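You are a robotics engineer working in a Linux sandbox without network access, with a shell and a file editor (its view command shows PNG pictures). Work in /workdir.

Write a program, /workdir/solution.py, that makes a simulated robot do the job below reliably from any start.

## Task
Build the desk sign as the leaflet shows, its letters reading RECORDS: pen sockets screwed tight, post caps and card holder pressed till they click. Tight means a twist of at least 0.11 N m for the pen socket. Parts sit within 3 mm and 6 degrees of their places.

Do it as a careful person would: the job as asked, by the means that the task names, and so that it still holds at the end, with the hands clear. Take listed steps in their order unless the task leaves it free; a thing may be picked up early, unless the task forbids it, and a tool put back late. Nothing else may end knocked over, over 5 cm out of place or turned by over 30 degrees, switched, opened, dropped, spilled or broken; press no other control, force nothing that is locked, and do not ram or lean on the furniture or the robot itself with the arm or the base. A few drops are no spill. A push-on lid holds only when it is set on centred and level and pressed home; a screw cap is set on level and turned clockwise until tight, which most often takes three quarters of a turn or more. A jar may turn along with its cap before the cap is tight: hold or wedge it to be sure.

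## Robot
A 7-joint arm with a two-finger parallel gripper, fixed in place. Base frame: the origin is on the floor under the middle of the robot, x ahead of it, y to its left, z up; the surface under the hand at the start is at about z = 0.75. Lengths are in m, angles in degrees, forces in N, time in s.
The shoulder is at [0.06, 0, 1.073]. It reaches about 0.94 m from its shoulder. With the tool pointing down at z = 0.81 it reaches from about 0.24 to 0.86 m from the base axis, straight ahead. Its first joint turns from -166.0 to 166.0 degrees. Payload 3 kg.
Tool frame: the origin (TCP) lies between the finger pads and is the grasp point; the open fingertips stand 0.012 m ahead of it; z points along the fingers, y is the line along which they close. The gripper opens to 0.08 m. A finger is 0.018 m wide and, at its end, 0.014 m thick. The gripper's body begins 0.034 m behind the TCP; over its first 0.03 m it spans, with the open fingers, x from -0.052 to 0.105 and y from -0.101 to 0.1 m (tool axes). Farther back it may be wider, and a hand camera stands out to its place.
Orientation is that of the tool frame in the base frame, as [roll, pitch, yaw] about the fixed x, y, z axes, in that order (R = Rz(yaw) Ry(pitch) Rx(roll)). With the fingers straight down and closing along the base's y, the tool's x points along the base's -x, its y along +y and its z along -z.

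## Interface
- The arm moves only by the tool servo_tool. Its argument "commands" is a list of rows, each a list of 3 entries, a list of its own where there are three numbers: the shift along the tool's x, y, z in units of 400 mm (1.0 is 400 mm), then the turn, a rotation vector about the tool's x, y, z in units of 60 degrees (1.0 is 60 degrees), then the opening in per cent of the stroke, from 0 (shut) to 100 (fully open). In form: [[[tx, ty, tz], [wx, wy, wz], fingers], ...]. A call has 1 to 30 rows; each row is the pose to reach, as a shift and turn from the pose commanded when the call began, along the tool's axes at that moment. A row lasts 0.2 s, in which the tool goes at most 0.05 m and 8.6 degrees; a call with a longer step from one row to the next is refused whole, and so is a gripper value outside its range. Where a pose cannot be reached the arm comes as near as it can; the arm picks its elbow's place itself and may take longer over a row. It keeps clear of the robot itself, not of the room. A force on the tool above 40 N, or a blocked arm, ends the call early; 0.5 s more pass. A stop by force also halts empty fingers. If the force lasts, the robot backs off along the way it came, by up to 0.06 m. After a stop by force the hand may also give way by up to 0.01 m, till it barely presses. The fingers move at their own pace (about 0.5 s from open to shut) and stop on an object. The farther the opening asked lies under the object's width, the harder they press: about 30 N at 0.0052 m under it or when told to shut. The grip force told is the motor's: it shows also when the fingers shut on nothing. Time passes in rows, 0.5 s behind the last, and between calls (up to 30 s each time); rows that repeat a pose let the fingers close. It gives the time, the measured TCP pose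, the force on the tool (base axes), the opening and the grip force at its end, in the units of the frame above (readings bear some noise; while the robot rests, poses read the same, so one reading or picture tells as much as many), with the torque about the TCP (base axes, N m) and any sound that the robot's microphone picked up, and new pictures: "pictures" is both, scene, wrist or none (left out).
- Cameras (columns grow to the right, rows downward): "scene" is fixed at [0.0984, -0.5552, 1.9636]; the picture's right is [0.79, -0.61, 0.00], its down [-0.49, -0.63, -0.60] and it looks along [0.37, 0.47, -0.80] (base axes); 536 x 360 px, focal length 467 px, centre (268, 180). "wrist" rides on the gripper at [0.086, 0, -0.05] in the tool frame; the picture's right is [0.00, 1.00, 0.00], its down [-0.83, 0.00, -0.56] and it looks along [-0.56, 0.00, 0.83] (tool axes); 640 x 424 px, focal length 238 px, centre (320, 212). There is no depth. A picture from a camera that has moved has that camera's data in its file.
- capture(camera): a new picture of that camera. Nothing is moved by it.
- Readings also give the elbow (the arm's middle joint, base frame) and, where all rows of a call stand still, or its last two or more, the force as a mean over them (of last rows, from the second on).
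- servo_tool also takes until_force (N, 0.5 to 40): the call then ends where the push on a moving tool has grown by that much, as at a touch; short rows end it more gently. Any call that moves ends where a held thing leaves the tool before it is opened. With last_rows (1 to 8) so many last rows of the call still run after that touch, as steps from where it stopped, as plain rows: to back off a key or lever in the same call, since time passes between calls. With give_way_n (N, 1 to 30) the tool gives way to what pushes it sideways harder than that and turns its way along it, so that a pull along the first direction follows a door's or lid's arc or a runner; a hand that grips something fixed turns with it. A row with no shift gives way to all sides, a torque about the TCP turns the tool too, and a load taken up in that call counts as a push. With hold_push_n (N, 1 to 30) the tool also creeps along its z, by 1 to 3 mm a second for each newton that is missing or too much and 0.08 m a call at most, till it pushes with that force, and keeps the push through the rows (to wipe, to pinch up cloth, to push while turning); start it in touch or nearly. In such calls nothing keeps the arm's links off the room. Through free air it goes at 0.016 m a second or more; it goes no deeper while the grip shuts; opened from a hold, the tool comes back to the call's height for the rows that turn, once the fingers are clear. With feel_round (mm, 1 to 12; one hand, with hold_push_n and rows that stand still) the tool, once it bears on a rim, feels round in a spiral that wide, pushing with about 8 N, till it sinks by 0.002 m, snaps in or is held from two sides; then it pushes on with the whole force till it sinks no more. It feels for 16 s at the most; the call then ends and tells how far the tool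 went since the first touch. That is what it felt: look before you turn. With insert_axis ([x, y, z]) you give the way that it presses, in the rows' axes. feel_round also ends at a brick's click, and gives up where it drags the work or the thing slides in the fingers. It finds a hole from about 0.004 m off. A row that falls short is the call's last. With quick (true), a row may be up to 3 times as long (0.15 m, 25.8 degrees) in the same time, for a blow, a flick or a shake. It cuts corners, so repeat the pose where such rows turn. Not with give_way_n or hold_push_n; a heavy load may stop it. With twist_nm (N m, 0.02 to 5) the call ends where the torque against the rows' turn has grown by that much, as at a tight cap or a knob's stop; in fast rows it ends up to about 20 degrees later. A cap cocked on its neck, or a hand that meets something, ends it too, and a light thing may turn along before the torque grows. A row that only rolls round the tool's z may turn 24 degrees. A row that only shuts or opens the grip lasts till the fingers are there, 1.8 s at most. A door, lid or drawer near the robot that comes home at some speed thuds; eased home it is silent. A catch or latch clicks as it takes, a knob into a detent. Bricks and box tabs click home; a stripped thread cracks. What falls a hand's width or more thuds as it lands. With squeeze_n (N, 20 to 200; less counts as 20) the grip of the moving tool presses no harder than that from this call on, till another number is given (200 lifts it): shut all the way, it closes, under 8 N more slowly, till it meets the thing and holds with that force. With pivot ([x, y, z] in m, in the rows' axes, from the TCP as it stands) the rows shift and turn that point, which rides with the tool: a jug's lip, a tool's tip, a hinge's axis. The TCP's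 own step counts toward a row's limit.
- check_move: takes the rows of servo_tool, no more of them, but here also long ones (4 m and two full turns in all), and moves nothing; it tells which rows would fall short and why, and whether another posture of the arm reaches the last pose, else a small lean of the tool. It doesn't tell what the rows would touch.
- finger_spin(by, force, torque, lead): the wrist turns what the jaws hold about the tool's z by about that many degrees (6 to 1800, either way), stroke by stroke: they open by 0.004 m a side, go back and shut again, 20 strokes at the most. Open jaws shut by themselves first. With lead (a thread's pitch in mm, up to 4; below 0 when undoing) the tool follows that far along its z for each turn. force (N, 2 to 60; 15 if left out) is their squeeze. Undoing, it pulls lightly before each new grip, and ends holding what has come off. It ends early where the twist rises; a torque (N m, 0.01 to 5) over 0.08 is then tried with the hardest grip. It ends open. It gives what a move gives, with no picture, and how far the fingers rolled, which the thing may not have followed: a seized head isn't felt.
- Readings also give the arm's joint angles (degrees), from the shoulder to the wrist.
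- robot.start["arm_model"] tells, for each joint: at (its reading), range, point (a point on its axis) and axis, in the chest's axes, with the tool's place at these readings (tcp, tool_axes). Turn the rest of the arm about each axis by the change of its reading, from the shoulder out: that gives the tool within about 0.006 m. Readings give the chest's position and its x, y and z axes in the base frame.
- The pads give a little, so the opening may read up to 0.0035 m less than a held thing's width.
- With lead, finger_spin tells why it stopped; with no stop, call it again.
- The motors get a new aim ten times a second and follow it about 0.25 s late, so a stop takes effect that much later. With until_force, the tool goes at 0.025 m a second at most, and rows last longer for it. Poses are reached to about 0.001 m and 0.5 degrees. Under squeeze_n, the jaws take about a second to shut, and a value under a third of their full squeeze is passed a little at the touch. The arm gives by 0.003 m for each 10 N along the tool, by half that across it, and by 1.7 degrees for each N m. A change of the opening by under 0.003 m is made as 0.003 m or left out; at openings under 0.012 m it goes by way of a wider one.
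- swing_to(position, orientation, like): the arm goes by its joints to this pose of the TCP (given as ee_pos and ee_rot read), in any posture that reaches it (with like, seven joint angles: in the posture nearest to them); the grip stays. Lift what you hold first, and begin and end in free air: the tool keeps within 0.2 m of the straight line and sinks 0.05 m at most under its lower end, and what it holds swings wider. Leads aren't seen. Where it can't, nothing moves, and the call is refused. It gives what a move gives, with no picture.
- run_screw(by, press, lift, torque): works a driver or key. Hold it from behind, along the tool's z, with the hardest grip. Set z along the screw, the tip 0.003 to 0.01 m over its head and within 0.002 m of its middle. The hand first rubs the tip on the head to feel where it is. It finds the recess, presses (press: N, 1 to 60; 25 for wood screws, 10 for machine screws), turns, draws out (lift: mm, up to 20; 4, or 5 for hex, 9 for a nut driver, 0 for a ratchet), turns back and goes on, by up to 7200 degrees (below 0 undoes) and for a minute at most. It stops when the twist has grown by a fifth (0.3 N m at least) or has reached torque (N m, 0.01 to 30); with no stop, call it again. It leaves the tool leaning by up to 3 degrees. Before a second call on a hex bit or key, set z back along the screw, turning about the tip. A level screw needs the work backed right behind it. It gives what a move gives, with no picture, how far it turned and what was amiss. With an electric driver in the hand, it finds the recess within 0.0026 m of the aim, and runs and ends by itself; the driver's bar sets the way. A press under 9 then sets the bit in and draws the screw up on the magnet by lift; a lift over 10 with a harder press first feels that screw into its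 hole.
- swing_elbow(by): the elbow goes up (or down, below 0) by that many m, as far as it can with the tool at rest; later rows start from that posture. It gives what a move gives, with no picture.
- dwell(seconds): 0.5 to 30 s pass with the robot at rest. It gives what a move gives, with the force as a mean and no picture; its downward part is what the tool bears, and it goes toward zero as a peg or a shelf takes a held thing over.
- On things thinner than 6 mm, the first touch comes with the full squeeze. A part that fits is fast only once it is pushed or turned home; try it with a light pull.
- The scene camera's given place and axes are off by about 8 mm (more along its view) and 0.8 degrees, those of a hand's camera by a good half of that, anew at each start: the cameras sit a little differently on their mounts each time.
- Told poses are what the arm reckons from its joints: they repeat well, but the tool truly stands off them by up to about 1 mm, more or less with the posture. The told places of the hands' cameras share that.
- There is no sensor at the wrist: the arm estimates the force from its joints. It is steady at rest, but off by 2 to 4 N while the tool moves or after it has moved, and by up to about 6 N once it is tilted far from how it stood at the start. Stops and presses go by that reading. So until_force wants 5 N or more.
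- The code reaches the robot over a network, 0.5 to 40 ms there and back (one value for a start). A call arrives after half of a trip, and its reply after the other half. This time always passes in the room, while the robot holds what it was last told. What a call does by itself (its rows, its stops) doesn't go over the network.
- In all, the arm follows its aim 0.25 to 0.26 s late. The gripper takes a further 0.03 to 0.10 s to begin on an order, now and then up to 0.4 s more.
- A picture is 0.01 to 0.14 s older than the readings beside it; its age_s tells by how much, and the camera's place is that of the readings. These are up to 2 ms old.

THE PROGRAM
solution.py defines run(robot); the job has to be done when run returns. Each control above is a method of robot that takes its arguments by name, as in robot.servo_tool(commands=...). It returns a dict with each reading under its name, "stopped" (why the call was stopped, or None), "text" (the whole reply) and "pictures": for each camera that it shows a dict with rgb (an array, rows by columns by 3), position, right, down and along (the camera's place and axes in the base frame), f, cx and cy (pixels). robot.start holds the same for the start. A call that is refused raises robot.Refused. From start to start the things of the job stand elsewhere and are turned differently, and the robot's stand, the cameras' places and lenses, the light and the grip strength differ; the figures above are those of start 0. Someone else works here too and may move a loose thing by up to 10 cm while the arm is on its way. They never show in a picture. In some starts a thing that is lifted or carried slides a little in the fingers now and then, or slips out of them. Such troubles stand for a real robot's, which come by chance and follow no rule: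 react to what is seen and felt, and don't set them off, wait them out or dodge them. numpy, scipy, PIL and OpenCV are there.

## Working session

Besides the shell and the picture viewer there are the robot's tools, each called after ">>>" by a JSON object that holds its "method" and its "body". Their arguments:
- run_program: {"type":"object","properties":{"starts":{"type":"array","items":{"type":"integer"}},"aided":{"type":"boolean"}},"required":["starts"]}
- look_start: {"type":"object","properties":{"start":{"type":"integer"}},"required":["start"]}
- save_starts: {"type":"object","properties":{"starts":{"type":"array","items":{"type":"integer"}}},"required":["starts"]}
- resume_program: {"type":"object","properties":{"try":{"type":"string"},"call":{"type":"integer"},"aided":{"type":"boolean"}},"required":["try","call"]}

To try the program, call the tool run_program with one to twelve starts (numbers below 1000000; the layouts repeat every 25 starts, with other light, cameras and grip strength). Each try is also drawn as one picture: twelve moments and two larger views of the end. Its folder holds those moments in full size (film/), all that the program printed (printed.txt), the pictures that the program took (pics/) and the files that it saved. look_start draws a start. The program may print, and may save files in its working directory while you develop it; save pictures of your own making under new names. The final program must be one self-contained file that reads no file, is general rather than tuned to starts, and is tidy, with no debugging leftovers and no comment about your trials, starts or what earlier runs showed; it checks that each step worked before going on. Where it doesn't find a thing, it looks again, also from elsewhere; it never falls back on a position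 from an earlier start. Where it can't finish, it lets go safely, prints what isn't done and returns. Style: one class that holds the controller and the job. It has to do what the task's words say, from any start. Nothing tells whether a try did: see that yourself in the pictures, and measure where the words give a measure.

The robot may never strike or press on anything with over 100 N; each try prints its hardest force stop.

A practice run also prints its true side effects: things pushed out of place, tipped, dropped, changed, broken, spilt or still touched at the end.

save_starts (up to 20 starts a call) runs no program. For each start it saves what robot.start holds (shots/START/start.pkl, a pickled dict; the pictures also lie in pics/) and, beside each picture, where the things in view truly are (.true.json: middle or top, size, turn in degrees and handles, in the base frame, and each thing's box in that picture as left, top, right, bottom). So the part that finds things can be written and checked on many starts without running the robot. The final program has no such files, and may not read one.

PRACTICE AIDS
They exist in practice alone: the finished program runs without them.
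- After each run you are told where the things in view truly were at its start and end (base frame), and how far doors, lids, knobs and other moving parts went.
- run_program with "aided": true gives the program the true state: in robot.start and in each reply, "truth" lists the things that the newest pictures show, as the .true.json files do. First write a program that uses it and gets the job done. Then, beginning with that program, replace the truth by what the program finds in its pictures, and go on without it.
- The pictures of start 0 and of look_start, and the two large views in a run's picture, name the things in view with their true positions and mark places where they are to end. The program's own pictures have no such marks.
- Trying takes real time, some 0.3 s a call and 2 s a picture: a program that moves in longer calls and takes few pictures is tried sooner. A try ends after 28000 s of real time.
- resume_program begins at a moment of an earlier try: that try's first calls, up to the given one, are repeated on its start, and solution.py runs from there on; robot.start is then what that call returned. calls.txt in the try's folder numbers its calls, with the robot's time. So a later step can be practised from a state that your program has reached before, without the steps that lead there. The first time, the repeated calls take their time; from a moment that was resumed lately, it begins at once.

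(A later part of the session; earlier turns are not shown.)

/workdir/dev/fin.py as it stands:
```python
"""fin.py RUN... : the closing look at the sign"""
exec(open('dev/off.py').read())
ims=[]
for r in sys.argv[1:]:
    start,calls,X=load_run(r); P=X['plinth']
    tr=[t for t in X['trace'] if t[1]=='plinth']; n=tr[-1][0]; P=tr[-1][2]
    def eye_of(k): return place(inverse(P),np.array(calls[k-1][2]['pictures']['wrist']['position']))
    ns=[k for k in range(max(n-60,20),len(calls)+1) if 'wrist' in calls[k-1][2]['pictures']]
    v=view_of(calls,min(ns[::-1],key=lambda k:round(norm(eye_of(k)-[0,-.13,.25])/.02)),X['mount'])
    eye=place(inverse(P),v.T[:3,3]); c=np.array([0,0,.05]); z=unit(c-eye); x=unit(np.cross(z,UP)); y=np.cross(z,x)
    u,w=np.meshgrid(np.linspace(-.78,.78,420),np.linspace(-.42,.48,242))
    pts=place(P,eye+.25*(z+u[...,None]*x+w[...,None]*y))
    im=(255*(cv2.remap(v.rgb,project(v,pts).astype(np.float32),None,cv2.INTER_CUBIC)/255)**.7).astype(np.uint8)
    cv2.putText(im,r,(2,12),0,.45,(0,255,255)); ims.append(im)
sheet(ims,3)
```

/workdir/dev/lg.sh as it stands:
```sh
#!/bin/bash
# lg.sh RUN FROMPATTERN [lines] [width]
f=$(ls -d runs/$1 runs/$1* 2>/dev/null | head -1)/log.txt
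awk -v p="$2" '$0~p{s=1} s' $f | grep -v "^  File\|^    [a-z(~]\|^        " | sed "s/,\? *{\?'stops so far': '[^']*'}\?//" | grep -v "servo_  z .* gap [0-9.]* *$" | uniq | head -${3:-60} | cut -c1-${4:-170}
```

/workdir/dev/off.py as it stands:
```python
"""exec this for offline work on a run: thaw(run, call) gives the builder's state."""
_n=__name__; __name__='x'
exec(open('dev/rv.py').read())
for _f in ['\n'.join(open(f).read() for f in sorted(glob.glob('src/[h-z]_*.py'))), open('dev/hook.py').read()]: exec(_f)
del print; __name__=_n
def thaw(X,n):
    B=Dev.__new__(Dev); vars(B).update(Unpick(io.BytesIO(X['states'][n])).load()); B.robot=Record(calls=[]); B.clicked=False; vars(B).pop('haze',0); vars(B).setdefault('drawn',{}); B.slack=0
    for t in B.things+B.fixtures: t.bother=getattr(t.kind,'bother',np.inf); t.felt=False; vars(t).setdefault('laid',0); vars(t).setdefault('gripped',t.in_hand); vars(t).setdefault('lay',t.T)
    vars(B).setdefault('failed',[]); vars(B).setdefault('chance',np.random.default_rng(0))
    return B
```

>>> {"method": "run_program", "body": {"starts": [50,52,53,54,55,56,58,59,61,63,70,71]}}

```text
start 50: the program ran to its end; ended at 1407 s after 714 calls; force stops 0; side effects: none; picture: runs/028_start50/film.png
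truly, at the start (base frame, m): sign plinth middle [0.635, 0.06, 0.766], turned -90.0 degrees; letter block middle [0.565, 0.415, 0.78], turned -90.0 degrees; letter block middle [0.786, 0.411, 0.772], turned 80.0 degrees; letter block middle [0.565, 0.295, 0.78], turned -90.0 degrees; letter block middle [0.565, 0.475, 0.78], turned -90.0 degrees; letter block middle [0.63, 0.325, 0.78], turned -90.0 degrees; letter block middle [0.63, 0.445, 0.78], turned -90.0 degrees; letter block middle [0.416, 0.268, 0.772], turned -98.0 degrees; grooved post middle [0.698, 0.48, 0.802], turned -90.0 degrees; grooved post middle [0.698, 0.425, 0.802], turned -90.0 degrees; name plate middle [0.75, 0.385, 0.788], turned -90.0 degrees; red desk pen middle [0.734, -0.363, 0.834], turned -90.0 degrees; blue desk pen middle [0.735, -0.303, 0.834], turned -90.0 degrees; clip pot middle [0.642, -0.209, 0.781], turned -18.0 degrees; card pack middle [0.735, -0.2, 0.794], turned -90.0 degrees; violet inkpot middle [0.604, -0.275, 0.791], turned -15.0 degrees
truly, at the end (base frame, m): sign plinth middle [0.634, 0.058, 0.766], turned -90.0 degrees; letter block middle [0.574, 0.178, 0.786], turned -91.0 degrees; letter block middle [0.575, 0.138, 0.786], turned -90.0 degrees; letter block middle [0.574, 0.098, 0.786], turned -90.0 degrees; letter block middle [0.574, 0.059, 0.786], turned -90.0 degrees; letter block middle [0.574, 0.019, 0.786], turned -91.0 degrees; letter block middle [0.574, -0.021, 0.786], turned -90.0 degrees; letter block middle [0.574, -0.062, 0.786], turned -91.0 degrees; grooved post middle [0.691, -0.032, 0.802], turned 90.0 degrees; grooved post middle [0.692, 0.148, 0.802], turned -90.0 degrees; name plate middle [0.692, 0.059, 0.804], turned -90.0 degrees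; red desk pen middle [0.627, -0.018, 0.854], turned -134.0 degrees; blue desk pen middle [0.628, -0.067, 0.854], turned 30.0 degrees; clip pot middle [0.628, 0.185, 0.783], turned 117.0 degrees; card pack middle [0.628, 0.11, 0.804], turned 90.0 degrees; violet inkpot middle [0.628, 0.038, 0.793], turned -90.0 degrees
the pen socket has moved; the sign is built; calls 714 cpu 74

start 52: the program ran to its end; ended at 1576 s after 848 calls; force stops 0; side effects: none; picture: runs/028_start52/film.png
truly, at the start (base frame, m): sign plinth middle [0.644, -0.147, 0.766], turned -90.0 degrees; letter block middle [0.565, 0.215, 0.78], turned -90.0 degrees; letter block middle [0.63, 0.185, 0.78], turned -90.0 degrees; letter block middle [0.565, 0.095, 0.78], turned -90.0 degrees; letter block middle [0.565, 0.275, 0.78], turned -90.0 degrees; letter block middle [0.63, 0.125, 0.78], turned -90.0 degrees; letter block middle [0.63, 0.245, 0.78], turned -90.0 degrees; letter block middle [0.493, 0.136, 0.772], turned 44.0 degrees; grooved post middle [0.698, 0.28, 0.802], turned -90.0 degrees; grooved post middle [0.698, 0.225, 0.802], turned -90.0 degrees; name plate middle [0.75, 0.185, 0.788], turned -90.0 degrees; red desk pen middle [0.726, -0.561, 0.834], turned -87.0 degrees; blue desk pen middle [0.723, -0.501, 0.834], turned -87.0 degrees; clip pot middle [0.589, -0.552, 0.781], turned -159.0 degrees; card pack middle [0.717, -0.398, 0.794], turned -87.0 degrees; violet inkpot middle [0.551, -0.433, 0.791], turned 130.0 degrees
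truly, at the end (base frame, m): sign plinth middle [0.644, -0.148, 0.766], turned -90.0 degrees; letter block middle [0.584, -0.188, 0.786], turned -89.0 degrees; letter block middle [0.583, -0.068, 0.786], turned -90.0 degrees; letter block middle [0.584, -0.109, 0.786], turned -89.0 degrees; letter block middle [0.584, -0.148, 0.786], turned -90.0 degrees; letter block middle [0.584, -0.028, 0.786], turned -89.0 degrees; letter block middle [0.584, -0.229, 0.786], turned -90.0 degrees; letter block middle [0.584, -0.269, 0.786], turned -90.0 degrees; grooved post middle [0.702, -0.238, 0.802], turned 90.0 degrees; grooved post middle [0.701, -0.058, 0.802], turned -91.0 degrees; name plate middle [0.702, -0.148, 0.804], turned -90.0 degrees; red desk pen middle [0.638, -0.223, 0.854], turned -120.0 degrees; blue desk pen middle [0.637, -0.277, 0.854], turned 75.0 degrees; clip pot middle [0.637, -0.022, 0.783], turned 51.0 degrees; card pack middle [0.638, -0.097, 0.804], turned -90.0 degrees; violet inkpot middle [0.637, -0.169, 0.793], turned 90.0 degrees
no letter reads E; no letter reads E; the letter slipped out; the letter slipped out; the sign is built; calls 848 cpu 105

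start 53: the program ran to its end; ended at 1222 s after 620 calls; force stops 0; side effects: none; picture: runs/028_start53/film.png
truly, at the start (base frame, m): sign plinth middle [0.585, -0.04, 0.766], turned -90.0 degrees; letter block middle [0.515, 0.315, 0.78], turned -90.0 degrees; letter block middle [0.58, 0.285, 0.78], turned -90.0 degrees; letter block middle [0.515, 0.195, 0.78], turned -90.0 degrees; letter block middle [0.515, 0.375, 0.78], turned -90.0 degrees; letter block middle [0.58, 0.225, 0.78], turned -90.0 degrees; letter block middle [0.743, 0.242, 0.772], turned 99.0 degrees; letter block middle [0.414, 0.253, 0.772], turned -159.0 degrees; grooved post middle [0.648, 0.38, 0.802], turned -90.0 degrees; grooved post middle [0.648, 0.325, 0.802], turned -90.0 degrees; name plate middle [0.7, 0.285, 0.788], turned -90.0 degrees; red desk pen middle [0.684, -0.463, 0.834], turned -90.0 degrees; blue desk pen middle [0.685, -0.403, 0.834], turned -90.0 degrees; clip pot middle [0.525, -0.46, 0.781], turned -90.0 degrees; card pack middle [0.685, -0.3, 0.794], turned -90.0 degrees; violet inkpot middle [0.499, -0.389, 0.791], turned -161.0 degrees
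truly, at the end (base frame, m): sign plinth middle [0.582, -0.043, 0.766], turned -91.0 degrees; letter block middle [0.522, -0.082, 0.786], turned -91.0 degrees; letter block middle [0.523, 0.037, 0.786], turned -91.0 degrees; letter block middle [0.522, -0.002, 0.786], turned -91.0 degrees; letter block middle [0.522, -0.042, 0.786], turned -91.0 degrees; letter block middle [0.524, 0.078, 0.786], turned -91.0 degrees; letter block middle [0.521, -0.123, 0.786], turned -91.0 degrees; letter block middle [0.52, -0.163, 0.786], turned -91.0 degrees; grooved post middle [0.639, -0.134, 0.802], turned 89.0 degrees; grooved post middle [0.642, 0.046, 0.802], turned -91.0 degrees; name plate middle [0.64, -0.045, 0.804], turned -91.0 degrees; red desk pen middle [0.576, -0.117, 0.854], turned -90.0 degrees; blue desk pen middle [0.576, -0.172, 0.854], turned 73.0 degrees; clip pot middle [0.578, 0.083, 0.783], turned 104.0 degrees; card pack middle [0.577, 0.008, 0.804], turned -91.0 degrees; violet inkpot middle [0.576, -0.064, 0.793], turned -92.0 degrees
the pen socket did not take the thread; the sign is built; calls 620 cpu 57

start 54: the program ran to its end; ended at 1248 s after 632 calls; force stops 0; side effects: none; picture: runs/028_start54/film.png
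truly, at the start (base frame, m): sign plinth middle [0.585, 0.01, 0.766], turned -90.0 degrees; letter block middle [0.733, 0.29, 0.772], turned -140.0 degrees; letter block middle [0.581, 0.339, 0.78], turned -102.0 degrees; letter block middle [0.498, 0.265, 0.78], turned -102.0 degrees; letter block middle [0.536, 0.441, 0.78], turned -102.0 degrees; letter block middle [0.568, 0.28, 0.78], turned -102.0 degrees; letter block middle [0.593, 0.398, 0.78], turned -102.0 degrees; letter block middle [0.511, 0.323, 0.78], turned -102.0 degrees; grooved post middle [0.667, 0.418, 0.802], turned -102.0 degrees; grooved post middle [0.655, 0.364, 0.802], turned -102.0 degrees; name plate middle [0.698, 0.314, 0.788], turned -102.0 degrees; red desk pen middle [0.679, -0.409, 0.834], turned -92.0 degrees; blue desk pen middle [0.682, -0.349, 0.834], turned -92.0 degrees; clip pot middle [0.587, -0.401, 0.781], turned -67.0 degrees; card pack middle [0.686, -0.247, 0.794], turned -92.0 degrees; violet inkpot middle [0.489, -0.342, 0.791], turned 118.0 degrees
truly, at the end (base frame, m): sign plinth middle [0.582, 0.007, 0.766], turned -90.0 degrees; letter block middle [0.522, 0.128, 0.786], turned -90.0 degrees; letter block middle [0.523, 0.087, 0.786], turned -90.0 degrees; letter block middle [0.522, 0.048, 0.786], turned -90.0 degrees; letter block middle [0.522, 0.008, 0.786], turned -90.0 degrees; letter block middle [0.522, -0.032, 0.786], turned -91.0 degrees; letter block middle [0.522, -0.072, 0.786], turned -91.0 degrees; letter block middle [0.522, -0.112, 0.786], turned -90.0 degrees; grooved post middle [0.639, -0.083, 0.802], turned 90.0 degrees; grooved post middle [0.64, 0.097, 0.802], turned -90.0 degrees; name plate middle [0.64, 0.007, 0.804], turned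 -90.0 degrees; red desk pen middle [0.575, -0.066, 0.854], turned -90.0 degrees; blue desk pen middle [0.576, -0.121, 0.854], turned 90.0 degrees; clip pot middle [0.577, 0.133, 0.783], turned -98.0 degrees; card pack middle [0.576, 0.06, 0.804], turned -91.0 degrees; violet inkpot middle [0.576, -0.012, 0.793], turned 90.0 degrees
the pen socket is not where it was; the sign is built; calls 632 cpu 99

start 55: the program ran to its end; ended at 1448 s after 709 calls; force stops 0; side effects: none; picture: runs/028_start55/film.png
truly, at the start (base frame, m): sign plinth middle [0.685, -0.04, 0.766], turned -90.0 degrees; letter block middle [0.615, 0.315, 0.78], turned -90.0 degrees; letter block middle [0.835, 0.281, 0.772], turned -91.0 degrees; letter block middle [0.615, 0.195, 0.78], turned -90.0 degrees; letter block middle [0.615, 0.375, 0.78], turned -90.0 degrees; letter block middle [0.68, 0.225, 0.78], turned -90.0 degrees; letter block middle [0.68, 0.345, 0.78], turned -90.0 degrees; letter block middle [0.508, 0.185, 0.772], turned -53.0 degrees; grooved post middle [0.748, 0.38, 0.802], turned -90.0 degrees; grooved post middle [0.748, 0.325, 0.802], turned -90.0 degrees; name plate middle [0.8, 0.285, 0.788], turned -90.0 degrees; red desk pen middle [0.784, -0.463, 0.834], turned -90.0 degrees; blue desk pen middle [0.785, -0.403, 0.834], turned -90.0 degrees; clip pot middle [0.625, -0.46, 0.781], turned -90.0 degrees; card pack middle [0.785, -0.3, 0.794], turned -90.0 degrees; violet inkpot middle [0.589, -0.411, 0.791], turned 73.0 degrees
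truly, at the end (base frame, m): sign plinth middle [0.683, -0.043, 0.766], turned -91.0 degrees; letter block middle [0.625, 0.077, 0.786], turned -91.0 degrees; letter block middle [0.623, 0.038, 0.786], turned -91.0 degrees; letter block middle [0.623, -0.002, 0.786], turned -91.0 degrees; letter block middle [0.623, -0.042, 0.786], turned -91.0 degrees; letter block middle [0.622, -0.082, 0.786], turned -91.0 degrees; letter block middle [0.622, -0.122, 0.786], turned -91.0 degrees; letter block middle [0.621, -0.163, 0.786], turned -91.0 degrees; grooved post middle [0.742, 0.046, 0.802], turned -91.0 degrees; grooved post middle [0.739, -0.134, 0.802], turned 89.0 degrees; name plate middle [0.74, -0.044, 0.804], turned -91.0 degrees; red desk pen middle [0.675, -0.12, 0.854], turned -139.0 degrees; blue desk pen middle [0.675, -0.173, 0.854], turned 74.0 degrees; clip pot middle [0.679, 0.083, 0.783], turned -15.0 degrees; card pack middle [0.677, 0.008, 0.804], turned 90.0 degrees; violet inkpot middle [0.677, -0.063, 0.793], turned 89.0 degrees
the arm has no clear way there; the arm has no clear way there; the arm has no clear way there; the arm has no clear way there; the sign is built; calls 709 cpu 176

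start 56: the program ran to its end; ended at 1655 s after 905 calls; force stops 0; side effects: none; picture: runs/028_start56/film.png
truly, at the start (base frame, m): sign plinth middle [0.585, 0.06, 0.766], turned -90.0 degrees; letter block middle [0.515, 0.415, 0.78], turned -90.0 degrees; letter block middle [0.747, 0.391, 0.772], turned 88.0 degrees; letter block middle [0.515, 0.295, 0.78], turned -90.0 degrees; letter block middle [0.515, 0.475, 0.78], turned -90.0 degrees; letter block middle [0.749, 0.471, 0.772], turned 163.0 degrees; letter block middle [0.734, 0.324, 0.772], turned 178.0 degrees; letter block middle [0.357, 0.296, 0.772], turned 155.0 degrees; grooved post middle [0.648, 0.48, 0.802], turned -90.0 degrees; grooved post middle [0.648, 0.425, 0.802], turned -90.0 degrees; name plate middle [0.7, 0.385, 0.788], turned -90.0 degrees; red desk pen middle [0.665, -0.368, 0.834], turned -91.0 degrees; blue desk pen middle [0.667, -0.308, 0.834], turned -91.0 degrees; clip pot middle [0.576, -0.232, 0.781], turned -146.0 degrees; card pack middle [0.669, -0.205, 0.794], turned -91.0 degrees; violet inkpot middle [0.52, -0.117, 0.783], turned 65.0 degrees
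truly, at the end (base frame, m): sign plinth middle [0.585, 0.058, 0.766], turned -90.0 degrees; letter block middle [0.525, 0.178, 0.786], turned -90.0 degrees; letter block middle [0.525, 0.137, 0.786], turned -90.0 degrees; letter block middle [0.525, 0.097, 0.786], turned -90.0 degrees; letter block middle [0.525, 0.058, 0.786], turned -90.0 degrees; letter block middle [0.525, 0.018, 0.786], turned -89.0 degrees; letter block middle [0.525, -0.023, 0.786], turned -90.0 degrees; letter block middle [0.526, -0.062, 0.786], turned -90.0 degrees; grooved post middle [0.643, -0.032, 0.802], turned 90.0 degrees; grooved post middle [0.643, 0.148, 0.802], turned -90.0 degrees; name plate middle [0.643, 0.059, 0.804], turned -90.0 degrees; red desk pen middle [0.579, -0.014, 0.854], turned -135.0 degrees; blue desk pen middle [0.577, -0.061, 0.832], turned 111.0 degrees; clip pot middle [0.579, 0.183, 0.783], turned -56.0 degrees; card pack middle [0.579, 0.109, 0.804], turned 90.0 degrees; violet inkpot middle [0.579, 0.038, 0.793], turned -89.0 degrees
no blue pen is to be seen; no blue pen is to be seen; no blue pen is to be seen; no blue pen is to be seen; not done: blue pen; calls 905 cpu 98

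start 58: the program ran to its end; ended at 1484 s after 807 calls; force stops 0; side effects: none; picture: runs/028_start58/film.png
truly, at the start (base frame, m): sign plinth middle [0.583, -0.093, 0.766], turned -90.0 degrees; letter block middle [0.515, 0.265, 0.78], turned -90.0 degrees; letter block middle [0.744, 0.172, 0.772], turned 172.0 degrees; letter block middle [0.372, 0.136, 0.772], turned 109.0 degrees; letter block middle [0.515, 0.325, 0.78], turned -90.0 degrees; letter block middle [0.778, 0.261, 0.763], turned 18.0 degrees; letter block middle [0.58, 0.295, 0.78], turned -90.0 degrees; letter block middle [0.515, 0.205, 0.78], turned -90.0 degrees; grooved post middle [0.648, 0.33, 0.802], turned -90.0 degrees; grooved post middle [0.648, 0.275, 0.802], turned -90.0 degrees; name plate middle [0.7, 0.235, 0.788], turned -90.0 degrees; red desk pen middle [0.684, -0.513, 0.834], turned -90.0 degrees; blue desk pen middle [0.685, -0.453, 0.834], turned -90.0 degrees; clip pot middle [0.525, -0.51, 0.781], turned -90.0 degrees; card pack middle [0.685, -0.35, 0.794], turned -90.0 degrees; violet inkpot middle [0.487, -0.288, 0.791], turned 94.0 degrees
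truly, at the end (base frame, m): sign plinth middle [0.582, -0.094, 0.766], turned -90.0 degrees; letter block middle [0.522, 0.026, 0.786], turned -90.0 degrees; letter block middle [0.522, -0.014, 0.786], turned -90.0 degrees; letter block middle [0.522, -0.054, 0.786], turned -90.0 degrees; letter block middle [0.522, -0.094, 0.786], turned -90.0 degrees; letter block middle [0.522, -0.134, 0.786], turned -90.0 degrees; letter block middle [0.522, -0.174, 0.786], turned -90.0 degrees; letter block middle [0.522, -0.214, 0.786], turned -90.0 degrees; grooved post middle [0.64, -0.184, 0.802], turned 90.0 degrees; grooved post middle [0.64, -0.004, 0.802], turned -90.0 degrees; name plate middle [0.64, -0.093, 0.804], turned -90.0 degrees; red desk pen middle [0.576, -0.168, 0.854], turned -135.0 degrees; blue desk pen middle [0.577, -0.227, 0.854], turned 75.0 degrees; clip pot middle [0.577, 0.032, 0.783], turned -105.0 degrees; card pack middle [0.577, -0.043, 0.804], turned -90.0 degrees; violet inkpot middle [0.576, -0.114, 0.793], turned 90.0 degrees
the pen socket slipped out; the pen socket slipped out; the letter slipped out; the sign is built; calls 807 cpu 59

start 59: the program ran to its end; ended at 1398 s after 738 calls; force stops 1, the hardest at 40 N; side effects: none; picture: runs/028_start59/film.png
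truly, at the start (base frame, m): sign plinth middle [0.585, 0.01, 0.766], turned -90.0 degrees; letter block middle [0.515, 0.365, 0.78], turned -90.0 degrees; letter block middle [0.58, 0.335, 0.78], turned -90.0 degrees; letter block middle [0.515, 0.245, 0.78], turned -90.0 degrees; letter block middle [0.515, 0.425, 0.78], turned -90.0 degrees; letter block middle [0.764, 0.254, 0.758], turned 75.0 degrees; letter block middle [0.58, 0.395, 0.78], turned -90.0 degrees; letter block middle [0.441, 0.307, 0.772], turned 62.0 degrees; grooved post middle [0.648, 0.43, 0.802], turned -90.0 degrees; grooved post middle [0.648, 0.375, 0.802], turned -90.0 degrees; name plate middle [0.7, 0.335, 0.788], turned -90.0 degrees; red desk pen middle [0.684, -0.413, 0.834], turned -90.0 degrees; blue desk pen middle [0.685, -0.353, 0.834], turned -90.0 degrees; clip pot middle [0.544, -0.385, 0.781], turned 47.0 degrees; card pack middle [0.685, -0.25, 0.794], turned -90.0 degrees; violet inkpot middle [0.595, -0.202, 0.791], turned -92.0 degrees
truly, at the end (base frame, m): sign plinth middle [0.584, 0.008, 0.766], turned -90.0 degrees; letter block middle [0.525, 0.128, 0.786], turned -91.0 degrees; letter block middle [0.524, 0.089, 0.786], turned -90.0 degrees; letter block middle [0.525, 0.049, 0.786], turned -90.0 degrees; letter block middle [0.524, 0.009, 0.786], turned -90.0 degrees; letter block middle [0.524, -0.031, 0.786], turned -90.0 degrees; letter block middle [0.524, -0.071, 0.786], turned -90.0 degrees; letter block middle [0.523, -0.112, 0.786], turned -90.0 degrees; grooved post middle [0.642, -0.082, 0.802], turned 90.0 degrees; grooved post middle [0.642, 0.098, 0.802], turned -90.0 degrees; name plate middle [0.642, 0.008, 0.804], turned -90.0 degrees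; red desk pen middle [0.576, -0.066, 0.854], turned -120.0 degrees; blue desk pen middle [0.578, -0.12, 0.854], turned 75.0 degrees; clip pot middle [0.578, 0.134, 0.783], turned 16.0 degrees; card pack middle [0.578, 0.06, 0.804], turned -90.0 degrees; violet inkpot middle [0.578, -0.011, 0.793], turned -90.0 degrees
no letter reads R; no letter reads R; no letter reads R; the letter cannot be put down so; the sign is built; calls 738 cpu 100

start 61: the program ran to its end; ended at 1405 s after 715 calls; force stops 0; side effects: none; picture: runs/028_start61/film.png
truly, at the start (base frame, m): sign plinth middle [0.585, 0.01, 0.766], turned -90.0 degrees; letter block middle [0.515, 0.365, 0.78], turned -90.0 degrees; letter block middle [0.738, 0.272, 0.772], turned -63.0 degrees; letter block middle [0.395, 0.237, 0.772], turned 99.0 degrees; letter block middle [0.746, 0.372, 0.772], turned -2.0 degrees; letter block middle [0.58, 0.275, 0.78], turned -90.0 degrees; letter block middle [0.58, 0.395, 0.78], turned -90.0 degrees; letter block middle [0.439, 0.298, 0.772], turned -119.0 degrees; grooved post middle [0.648, 0.43, 0.802], turned -90.0 degrees; grooved post middle [0.648, 0.375, 0.802], turned -90.0 degrees; name plate middle [0.7, 0.335, 0.788], turned -90.0 degrees; red desk pen middle [0.684, -0.413, 0.834], turned -90.0 degrees; blue desk pen middle [0.685, -0.353, 0.834], turned -90.0 degrees; clip pot middle [0.484, -0.389, 0.781], turned 61.0 degrees; card pack middle [0.685, -0.25, 0.794], turned -90.0 degrees; violet inkpot middle [0.499, -0.305, 0.791], turned 136.0 degrees
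truly, at the end (base frame, m): sign plinth middle [0.584, 0.008, 0.766], turned -90.0 degrees; letter block middle [0.525, 0.129, 0.786], turned -90.0 degrees; letter block middle [0.524, 0.089, 0.786], turned -90.0 degrees; letter block middle [0.524, 0.048, 0.786], turned -90.0 degrees; letter block middle [0.524, 0.009, 0.786], turned -90.0 degrees; letter block middle [0.523, -0.031, 0.786], turned -91.0 degrees; letter block middle [0.524, -0.071, 0.786], turned -90.0 degrees; letter block middle [0.523, -0.112, 0.786], turned -91.0 degrees; grooved post middle [0.641, -0.082, 0.802], turned 89.0 degrees; grooved post middle [0.642, 0.097, 0.802], turned -90.0 degrees; name plate middle [0.642, 0.008, 0.804], turned -90.0 degrees; red desk pen middle [0.578, -0.066, 0.854], turned -90.0 degrees; blue desk pen middle [0.579, -0.118, 0.854], turned 75.0 degrees; clip pot middle [0.579, 0.134, 0.783], turned -75.0 degrees; card pack middle [0.579, 0.061, 0.804], turned -90.0 degrees; violet inkpot middle [0.577, -0.012, 0.793], turned 89.0 degrees
the arm has no clear way there; the arm has no clear way there; the arm has no clear way there; the arm has no clear way there; the sign is built; calls 715 cpu 95

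start 63: the program ran to its end; ended at 1225 s after 648 calls; force stops 0; side effects: none; picture: runs/028_start63/film.png
truly, at the start (base frame, m): sign plinth middle [0.635, -0.04, 0.766], turned -90.0 degrees; letter block middle [0.565, 0.315, 0.78], turned -90.0 degrees; letter block middle [0.791, 0.283, 0.772], turned 171.0 degrees; letter block middle [0.446, 0.196, 0.772], turned 68.0 degrees; letter block middle [0.565, 0.375, 0.78], turned -90.0 degrees; letter block middle [0.63, 0.225, 0.78], turned -90.0 degrees; letter block middle [0.63, 0.345, 0.78], turned -90.0 degrees; letter block middle [0.565, 0.255, 0.78], turned -90.0 degrees; grooved post middle [0.698, 0.38, 0.802], turned -90.0 degrees; grooved post middle [0.698, 0.325, 0.802], turned -90.0 degrees; name plate middle [0.75, 0.285, 0.788], turned -90.0 degrees; red desk pen middle [0.734, -0.463, 0.834], turned -90.0 degrees; blue desk pen middle [0.735, -0.403, 0.834], turned -90.0 degrees; clip pot middle [0.553, -0.353, 0.781], turned 170.0 degrees; card pack middle [0.735, -0.3, 0.794], turned -90.0 degrees; violet inkpot middle [0.499, -0.201, 0.762], turned -4.0 degrees
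truly, at the end (base frame, m): sign plinth middle [0.634, -0.041, 0.766], turned -90.0 degrees; letter block middle [0.575, 0.08, 0.786], turned -90.0 degrees; letter block middle [0.574, 0.039, 0.786], turned -90.0 degrees; letter block middle [0.574, -0.001, 0.786], turned -90.0 degrees; letter block middle [0.575, -0.041, 0.786], turned -90.0 degrees; letter block middle [0.574, -0.081, 0.786], turned -91.0 degrees; letter block middle [0.574, -0.12, 0.786], turned -90.0 degrees; letter block middle [0.574, -0.161, 0.786], turned -90.0 degrees; grooved post middle [0.692, 0.049, 0.802], turned -90.0 degrees; grooved post middle [0.691, -0.132, 0.802], turned 90.0 degrees; name plate middle [0.692, -0.042, 0.804], turned -90.0 degrees; red desk pen middle [0.628, -0.119, 0.854], turned -90.0 degrees; blue desk pen middle [0.629, -0.169, 0.854], turned 74.0 degrees; clip pot middle [0.629, 0.086, 0.783], turned -55.0 degrees; card pack middle [0.629, 0.01, 0.804], turned -90.0 degrees; violet inkpot middle [0.628, -0.061, 0.793], turned -89.0 degrees
the sign is built; calls 648 cpu 70

start 70: the program ran to its end; ended at 1203 s after 633 calls; force stops 1, the hardest at 40 N; side effects: none; picture: runs/028_start70/film.png
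truly, at the start (base frame, m): sign plinth middle [0.589, 0.005, 0.766], turned -89.0 degrees; letter block middle [0.515, 0.365, 0.78], turned -90.0 degrees; letter block middle [0.58, 0.335, 0.78], turned -90.0 degrees; letter block middle [0.439, 0.305, 0.772], turned -163.0 degrees; letter block middle [0.515, 0.425, 0.78], turned -90.0 degrees; letter block middle [0.738, 0.363, 0.772], turned -24.0 degrees; letter block middle [0.58, 0.395, 0.78], turned -90.0 degrees; letter block middle [0.356, 0.224, 0.772], turned -3.0 degrees; grooved post middle [0.648, 0.43, 0.802], turned -90.0 degrees; grooved post middle [0.648, 0.375, 0.802], turned -90.0 degrees; name plate middle [0.7, 0.335, 0.788], turned -90.0 degrees; red desk pen middle [0.684, -0.413, 0.834], turned -90.0 degrees; blue desk pen middle [0.685, -0.353, 0.834], turned -90.0 degrees; clip pot middle [0.489, -0.302, 0.781], turned -8.0 degrees; card pack middle [0.685, -0.25, 0.794], turned -90.0 degrees; violet inkpot middle [0.549, -0.364, 0.791], turned 88.0 degrees
truly, at the end (base frame, m): sign plinth middle [0.587, 0.003, 0.766], turned -90.0 degrees; letter block middle [0.526, -0.037, 0.786], turned -90.0 degrees; letter block middle [0.527, 0.083, 0.786], turned -90.0 degrees; letter block middle [0.527, 0.043, 0.786], turned -90.0 degrees; letter block middle [0.527, 0.003, 0.786], turned -90.0 degrees; letter block middle [0.526, 0.123, 0.786], turned -90.0 degrees; letter block middle [0.527, -0.078, 0.786], turned -90.0 degrees; letter block middle [0.527, -0.117, 0.786], turned -90.0 degrees; grooved post middle [0.645, -0.087, 0.802], turned 90.0 degrees; grooved post middle [0.644, 0.093, 0.802], turned -90.0 degrees; name plate middle [0.645, 0.002, 0.804], turned -90.0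 degrees; red desk pen middle [0.581, -0.072, 0.854], turned -90.0 degrees; blue desk pen middle [0.58, -0.129, 0.854], turned 75.0 degrees; clip pot middle [0.58, 0.129, 0.783], turned -156.0 degrees; card pack middle [0.581, 0.054, 0.804], turned -90.0 degrees; violet inkpot middle [0.58, -0.017, 0.793], turned 90.0 degrees
the post cap slipped out; the sign is built; calls 633 cpu 58

start 71: the program ran to its end; ended at 1286 s after 669 calls; force stops 2, the hardest at 40 N; side effects: none; picture: runs/028_start71/film.png
truly, at the start (base frame, m): sign plinth middle [0.635, 0.06, 0.766], turned -90.0 degrees; letter block middle [0.565, 0.415, 0.78], turned -90.0 degrees; letter block middle [0.783, 0.378, 0.772], turned -96.0 degrees; letter block middle [0.487, 0.347, 0.772], turned -7.0 degrees; letter block middle [0.565, 0.475, 0.78], turned -90.0 degrees; letter block middle [0.63, 0.325, 0.78], turned -90.0 degrees; letter block middle [0.63, 0.445, 0.78], turned -90.0 degrees; letter block middle [0.449, 0.285, 0.772], turned -46.0 degrees; grooved post middle [0.698, 0.48, 0.802], turned -90.0 degrees; grooved post middle [0.698, 0.425, 0.802], turned -90.0 degrees; name plate middle [0.75, 0.385, 0.788], turned -90.0 degrees; red desk pen middle [0.734, -0.363, 0.834], turned -90.0 degrees; blue desk pen middle [0.735, -0.303, 0.834], turned -90.0 degrees; clip pot middle [0.633, -0.294, 0.781], turned 140.0 degrees; card pack middle [0.735, -0.2, 0.794], turned -90.0 degrees; violet inkpot middle [0.487, -0.242, 0.765], turned 16.0 degrees
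truly, at the end (base frame, m): sign plinth middle [0.633, 0.06, 0.766], turned -90.0 degrees; letter block middle [0.574, 0.18, 0.786], turned -90.0 degrees; letter block middle [0.574, 0.14, 0.786], turned -90.0 degrees; letter block middle [0.574, 0.1, 0.786], turned -90.0 degrees; letter block middle [0.574, 0.06, 0.786], turned -91.0 degrees; letter block middle [0.573, 0.02, 0.786], turned -89.0 degrees; letter block middle [0.573, -0.02, 0.786], turned -91.0 degrees; letter block middle [0.572, -0.06, 0.786], turned -90.0 degrees; grooved post middle [0.691, -0.031, 0.802], turned 90.0 degrees; grooved post middle [0.692, 0.15, 0.802], turned -90.0 degrees; name plate middle [0.691, 0.06, 0.804], turned -90.0 degrees; red desk pen middle [0.627, -0.014, 0.854], turned -91.0 degrees; blue desk pen middle [0.626, -0.067, 0.854], turned 75.0 degrees; clip pot middle [0.628, 0.185, 0.783], turned -111.0 degrees; card pack middle [0.628, 0.111, 0.804], turned -90.0 degrees; violet inkpot middle [0.627, 0.039, 0.793], turned -90.0 degrees
the letter has moved; the letter has moved; the sign is built; calls 669 cpu 62
```

```bash
cd /workdir; python dev/fin.py $(ls runs | grep ^028) 2>&1 | tail -2; for r in $(ls runs | grep ^028); do echo "$r: $(grep PRINT runs/$r/log.txt | cut -c7- | sed 's/^the //' | uniq -c | awk '{$1=$1};1' | tr '\n' ';' | cut -c1-330)"; done; grep -H "passed its limit" runs/028*/log.txt | cut -c1-170
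```

```text
028_start50: 1 pen socket has moved;1 sign is built;
028_start52: 5 pen socket has moved;1 pen socket is not where it was;1 pen socket slipped out;1 letter slipped out;2 no letter reads E;2 letter slipped out;1 sign is built;
028_start53: 1 pen socket did not take the thread;1 sign is built;
028_start54: 1 pen socket is not where it was;1 sign is built;
028_start55: 19 arm has no clear way there;1 sign is built;
028_start56: 1 letter has moved;1 blue pen does not seem to sit;4 no blue pen is to be seen;1 not done: blue pen;
028_start58: 2 pen socket slipped out;1 letter slipped out;1 sign is built;
028_start59: 3 no letter reads R;1 letter cannot be put down so;1 sign is built;
028_start61: 1 pen socket did not take the thread;10 arm has no clear way there;1 sign is built;
028_start63: 1 sign is built;
028_start70: 1 post cap slipped out;1 sign is built;
028_start71: 2 letter has moved;1 sign is built;
runs/028_start59/log.txt:     #427 servo_ hold_push=10 feel_roun=2.5 z 51.5 F [0.6, 1.0, -1.3] gap 26.0 row 3: the force on the tool passed its limit at 40 N (the reading
runs/028_start70/log.txt:     #628 servo_ until_for=12 z 17.6 F [0.0, -0.6, -0.1] gap 80.0 row 9: the force on the tool passed its limit at 40 N (the readings are from af
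runs/028_start71/log.txt:     #655 servo_ until_for=12 z 17.1 F [-1.3, 1.0, 1.0] gap 79.9 row 6: the force on the tool passed its limit at 40 N (the readings are from aft
runs/028_start71/log.txt:     #663 servo_ until_for=12 z 28.4 F [0.5, 0.3, 0.7] gap 79.9 row 8: the force on the tool passed its limit at 40 N (the readings are from afte
```

View /workdir/v/a.png

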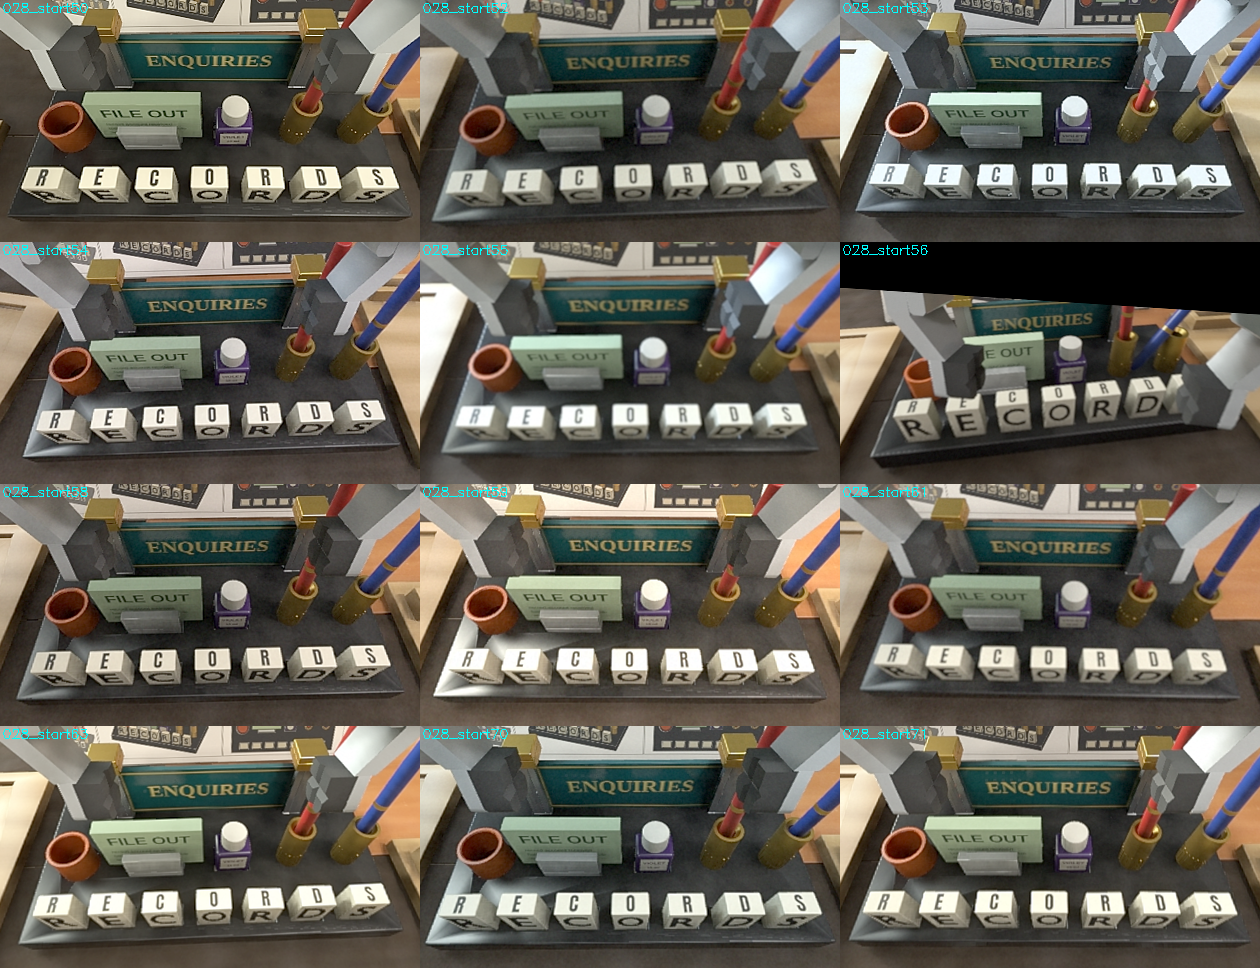

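```bash
cd /workdir; dev/lg.sh 028_start56 "STEP.* 19 blue" 34 170; echo; grep -B9 -A22 "did not take" runs/028_start53/log.txt | grep -v "servo_  z" | cut -c1-230; echo;  grep -B9 -A22 "did not take" runs/028_start61/log.txt | grep "finger\|insert\|TAKE\|FOUND\|PRINT\|hold"| cut -c1-250
```

```text
STEP #652 19 blue pen  
  TAKE #652 blue pen None (369.9 80.7 18.0 | 0.0 -1.5 -1.4) tool (367.1 80.7 122.0 | -180.0 -1.5 -1.4) open 16 cost 0.7 home cpu 54
   refit #656 blue pen 0.79 (365.5 81.0 18.0 | -1.5 1.7 -1.4) [-0.6 2.0 -0.0 | -1.4 3.2 -0.0] [0. 0.]
     #658 servo_ until_for=9 z 122.3 F [0.2, -0.8, 0.7] gap 23.6  
   refit #659 blue pen 0.70 (363.1 80.6 18.0 | -1.8 3.0 -1.5) [-0.9 -0.1 -0.1 | -0.3 1.3 -0.0] [0. 0.]
  OVER #662
     #665 servo_ until_for=9 z 190.3 F [0.9, -0.3, -0.2] gap 9.9  
   hold #666 0.57 [0.4 -0.1 -0.3 | 0.2 -1.0 0.0]
   follow #666 plinth 0.52 [0.0 0.1 -0.0 | 0.0 0.0 -0.0]
   refit #666 pen socket 0.67 (131.3 -6.2 24.0 | 0.0 -0.0 0.1) [-0.9 0.0 -0.0 | 0.0 0.0 -0.0] [ 4.8 -7.7]
   seat [-0.9 0.0 -0.0 | 0.0 0.0 0.0]
     #669 servo_ until_for=7 z 175.6 F [-0.5, 0.2, 1.0] gap 9.9 row 6: touch 
     #670 servo_ hold_push=10 feel_roun=2.5 z 174.8 F [1.7, -3.8, 7.1] gap 9.9  {'the tool went since the first touch': [-0.0019, 0.0018, -0.0007]}
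     #671 servo_ until_for=7 z 174.6 F [0.2, -1.0, 0.2] gap 9.9 row 3: touch 
  OVER #672
     #673 servo_ until_for=9 z 189.5 F [0.0, -0.5, 0.0] gap 9.9  
   hold #675 0.61 [-0.2 0.1 -1.0 | -0.1 -0.8 -0.0]
   follow #675 plinth 0.51 [0.1 0.0 -0.0 | 0.0 0.0 -0.0]
   refit #675 pen socket 0.67 (131.2 -6.1 24.0 | 0.0 -0.0 0.1) [-0.2 0.1 -0.0 | 0.0 -0.0 -0.0] [ 5.2 -8.2]
   seat [-1.0 0.1 -0.0 | 0.0 0.0 0.0]
     #678 servo_ until_for=7 z 174.8 F [-0.3, -1.3, 0.2] gap 9.9 row 6: touch 
     #679 servo_ hold_push=10 feel_roun=4 z 173.5 F [-1.7, -1.3, 7.6] gap 9.9  {'the tool went since the first touch': [-0.0001, -0.0007, -0.0013]}
     #680 servo_ until_for=7 z 173.1 F [-0.7, -0.4, -0.2] gap 9.9 row 3: touch 
  OVER #681
     #682 servo_ until_for=9 z 188.3 F [-1.0, -0.7, -1.2] gap 9.9  
   hold #684 0.58 [0.2 -0.1 -0.5 | 0.2 -0.8 0.0]
   follow #684 plinth 0.50 [0.0 0.1 -0.0 | 0.0 0.0 0.1]
   refit #684 pen socket 0.70 (131.4 -5.9 24.0 | 0.0 -0.0 0.1) [0.1 0.0 0.0 | 0.0 -0.0 -0.0] [ 5.7 -8.7]
   seat [-0.9 0.1 -0.0 | 0.0 0.0 0.0]
     #687 servo_ until_for=7 z 137.9 F [-0.2, -0.5, -0.7] gap 9.9  
   inserted #687 [-1.2 0.2 -2.1 | 0.0 0.3 -0.0]
   follow #690 plinth 0.54 [-0.2 -0.3 -0.0 | 0.0 0.0 -0.0]
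   refit #690 blue pen 0.46 (130.1 -8.9 38.0 | -0.8 -3.3 0.1) [-5.8 -1.6 -0.1 | -0.8 -3.3 -0.0] [0. 0.]
   misfit 2.02

     #105 servo_ until_for=9 z 79.9 F [-0.2, 1.5, -1.2] gap 22.8  
   hold #107 0.74 [-0.0 -0.0 -0.1 | 0.0 -0.5 -0.0]
   follow #107 plinth 0.51 [-0.0 0.1 -0.0 | 0.0 -0.0 -0.0]
   seat [0.0 -0.1 0.0 | -0.0 -0.0 0.0]
     #110 servo_ until_for=7 z 60.5 F [-2.1, 3.2, -9.1] gap 22.4 row 7: touch 
   inserted #110 [-0.3 -0.7 4.7 | -0.1 0.3 0.0]
     #111 finger by=1080 force=15 torque=0.16 lead=1.25 z 73.0 F [-1.1, 0.0, -0.8] gap 0.0 the grip shut on nothing {'fingers rolled': 50.0, 'strokes': 1}
   follow #114 plinth 0.72 [0.8 -0.1 -0.0 | -0.0 0.0 0.0]
  FORGET #114 pen socket (76.8 -6.1 24.0 | 0.0 -0.0 0.0)
PRINT the pen socket did not take the thread
STEP #116 0 pen socket  
   follow #124 plinth 0.64 [-0.1 -0.4 -0.0 | 0.0 -0.0 0.0]
   follow #124 tray 0.67 [0.7 -0.3 -0.0 | -0.0 0.0 0.2]
   follow #124 tray 0.78 [0.6 -0.2 -0.0 | -0.0 -0.0 -0.1]
  FOUND #124 pen socket 0.72 (84.2 0.4 34.9 | 90.0 -0.0 111.5)
  SEEK #124 pen socket 1 -> 0
   refit #128 pen socket 0.51 (129.0 18.4 34.9 | -90.0 -0.0 112.0) [0.2 0.2 0.0 | -0.0 0.0 0.5] [ 0.3 -0.8]
  TAKE #128 pen socket   (84.5 0.4 34.9 | 90.0 -0.0 112.0) tool (110.4 10.9 41.8 | -180.0 30.0 22.0) open 28 cost 8.7 aside cpu 23
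   refit #132 pen socket 0.55 (83.8 0.3 34.9 | 90.0 -0.0 111.8) [-0.6 -0.2 -0.0 | -0.0 0.0 -0.2] [ 0.4 -1.4]
     #134 servo_ until_for=9 z 42.3 F [1.6, -0.4, 1.0] gap 28.9  
   refit #135 pen socket 0.57 (86.1 -5.1 34.9 | 90.0 -0.0 118.6) [1.1 -2.8 0.0 | 0.0 -0.0 6.8] [ 0.2 -1.8]
     #143 servo_ until_for=9 z 41.8 F [-0.1, 2.0, 0.2] gap 22.0  
   hold #144 0.47 [0.1 0.5 -0.0 | 0.0 0.0 0.0]
     #145 servo_ until_for=9 z 33.4 F [-0.2, 1.3, 0.2] gap 22.0  
     #146 servo_ until_for=6 z 27.0 F [-0.7, 1.1, -0.4] gap 22.0 row 15: touch 
   refit #149 pen socket 0.39 (400.0 -220.5 -0.0 | -0.0 0.0 -165.0) [-0.2 -0.3 -0.0 | 0.0 -0.0 -0.0] [ 0.6 -2.7]
STEP #149 0 pen socket  
  TAKE #149 pen socket   (400.0 -220.5 -0.0 | -0.0 0.0 -165.0) tool (400.0 -220.5 32.0 | -180.0 -0.0 30.0) open 28 cost 0.1 home cpu 23
   refit #153 pen socket 0.62 (401.1 -220.4 -0.0 | -0.0 -0.0 -165.0) [1.1 0.1 0.0 | -0.0 0.0 -0.0] [ 1.2 -3. ]
     #155 servo_ until_for=9 z 32.3 F [0.5, -0.6, -0.7] gap 36.1  
   refit #156 pen socket 0.57 (401.5 -220.5 -0.0 | 0.0 -0.0 -165.0) [0.4 -0.2 -0.0 | -0.0 0.0 -0.0] [ 1.7 -3.5]
  OVER #158

   hold #175 0.70 [0.1 0.1 0.1 | -0.2 -0.7 -0.0]
   inserted #178 [-0.3 0.2 5.1 | 0.0 -0.1 0.1]
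     #179 finger by=1080 force=15 torque=0.16 lead=1.25 z 72.2 F [-0.3, -0.3, 0.8] gap 0.0 the grip shut on nothing {'fingers rolled': 50.0, 'strokes': 1}
PRINT the pen socket did not take the thread
  FOUND #193 pen socket 0.58 (223.6 -29.2 10.9 | 90.0 0.0 -172.2)
  TAKE #196 pen socket   (217.9 19.4 10.9 | -90.0 0.0 -173.7) tool (220.3 -2.4 18.6 | -180.0 -15.0 -83.7) open 28 cost 10.4 aside cpu 34
   hold #209 0.67 [0.1 0.1 0.0 | 0.0 -0.6 -0.0]
  TAKE #214 pen socket   (-393.5 -196.9 10.9 | -90.0 0.0 165.6) tool (-405.6 -243.9 19.4 | 180.0 -45.0 75.6) open 28 cost 7.7 aside cpu 34
```

```bash
cd /workdir; grep -B3 "no clear way" runs/028_start55/log.txt | grep "TAKE\|SLIDE\|OVER\|STEP" | cut -c1-170 | head -24; echo; grep -B3 "no clear way" runs/028_start61/log.txt | grep "TAKE\|SLIDE\|OVER" | cut -c1-170 | head -12; echo; dev/lg.sh 028_start71 "SLIDE #6[45]" 12 170; dev/lg.sh 028_start70 "SLIDE #6[12]" 12 170
```

```text
  OVER #619
STEP #620 18 red pen  
  OVER #620
STEP #621 18 red pen  
  OVER #621
STEP #622 18 red pen  
  OVER #622
STEP #623 18 red pen  
  OVER #623
STEP #624 18 red pen  
  OVER #624
STEP #625 18 red pen  
  OVER #625
STEP #626 18 red pen  
  OVER #626
STEP #627 18 red pen  
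  OVER #627
STEP #628 18 red pen  
  OVER #628

  TAKE #458 letter R (-354.8 -70.1 8.0 | 0.0 0.0 -0.2) tool (-354.8 -70.1 45.0 | 180.0 0.0 -90.2) open 32 cost 0.6 home cpu 44
  TAKE #462 letter R (-354.8 -70.1 8.0 | 0.0 0.0 -0.2) tool (-357.9 -70.1 41.6 | -180.0 -15.0 -0.2) open 22 cost 1.8 home cpu 48
  TAKE #465 letter R (-354.8 -70.1 8.0 | 0.0 0.0 -0.2) tool (-354.8 -70.1 53.0 | -180.0 -0.0 89.8) open 32 cost 2.1 home cpu 52
  TAKE #469 letter R (-354.8 -70.1 8.0 | 0.0 0.0 -0.2) tool (-354.8 -70.1 45.0 | 180.0 0.0 -90.2) open 32 cost 2.6 home cpu 56
  TAKE #473 letter R (-354.8 -70.1 8.0 | 0.0 0.0 -0.2) tool (-357.9 -70.1 56.6 | -180.0 -15.0 -0.2) open 22 cost 3.1 home cpu 60
  TAKE #476 letter R (-354.8 -70.1 8.0 | 0.0 0.0 -0.2) tool (-354.8 -70.1 30.0 | -180.0 -0.0 89.8) open 32 cost 3.9 aside cpu 65
  TAKE #480 letter R (-354.8 -70.1 8.0 | 0.0 0.0 -0.2) tool (-354.8 -70.1 53.0 | -180.0 -0.0 89.8) open 32 cost 4.1 home cpu 69
  TAKE #484 letter R (-354.8 -70.1 8.0 | 0.0 0.0 -0.2) tool (-356.9 -70.1 37.7 | -180.0 -15.0 -0.2) open 22 cost 4.1 home cpu 73
  TAKE #487 letter R (-354.8 -70.1 8.0 | 0.0 0.0 -0.2) tool (-354.8 -70.1 38.0 | -180.0 15.0 -0.2) open 22 cost 4.4 aside cpu 77
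  TAKE #491 letter R (-354.8 -70.1 8.0 | 0.0 0.0 -0.2) tool (-354.8 -70.1 45.0 | 180.0 0.0 -90.2) open 32 cost 4.6 home cpu 81

  SLIDE #650 tray (324.7 -105.0 -0.0 | -0.0 -0.0 -0.3) by [ -0. 119.   0.] tool (324.0 -243.0 16.0 | -180.0 -15.0 -90.3) cost 7.6
     #654 servo_ until_for=9 z 16.3 F [-0.7, 1.5, 1.4] gap 79.9  
     #655 servo_ until_for=12 z 17.1 F [-1.3, 1.0, 1.0] gap 79.9 row 6: the force on the tool passed its limit at 40 N (the readings are from after the stop) 
   follow #658 tray 0.31 [3.4 -105.9 0.0 | -0.0 -0.0 2.2]
  SLIDE #658 tray (328.0 -91.4 -0.0 | -0.0 -0.0 1.9) by [ -3. 106.  -0.] tool (332.6 -229.3 16.0 | -180.0 -15.0 -88.1) cost 7.4
     #662 servo_ until_for=9 z 27.9 F [-1.2, 0.5, 1.7] gap 79.9 row 4: touch 
     #663 servo_ until_for=12 z 28.4 F [0.5, 0.3, 0.7] gap 79.9 row 8: the force on the tool passed its limit at 40 N (the readings are from after the stop) 
   follow #667 tray 0.79 [0.5 -107.9 -0.0 | -0.0 -0.0 -3.0]
PRINT the sign is built
calls 669 cpu 62
  SLIDE #615 tray (326.4 -99.9 -0.0 | 0.0 -0.0 -1.1) by [ -6. 104.   0.] tool (323.7 -237.9 16.0 | -180.0 -15.0 -91.1) cost 7.4
     #619 servo_ until_for=9 z 16.0 F [0.4, -0.6, -0.5] gap 80.0  
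     #620 servo_ until_for=12 z 16.2 F [0.3, 0.1, 0.0] gap 80.0 row 10: touch 
   follow #623 tray 0.85 [6.0 -88.9 -0.0 | -0.0 -0.0 -0.1]
  SLIDE #623 tray (326.6 -84.6 -0.0 | 0.0 -0.0 -1.2) by [-6. 89.  0.] tool (323.7 -222.6 16.0 | -180.0 -15.0 -91.2) cost 7.3
     #627 servo_ until_for=9 z 16.0 F [1.5, -0.5, 0.2] gap 80.0  
     #628 servo_ until_for=12 z 17.6 F [0.0, -0.6, -0.1] gap 80.0 row 9: the force on the tool passed its limit at 40 N (the readings are from after the stop) 
   follow #631 tray 0.89 [6.0 -77.6 -0.0 | 0.0 -0.0 -0.1]
PRINT the sign is built
calls 633 cpu 58
```

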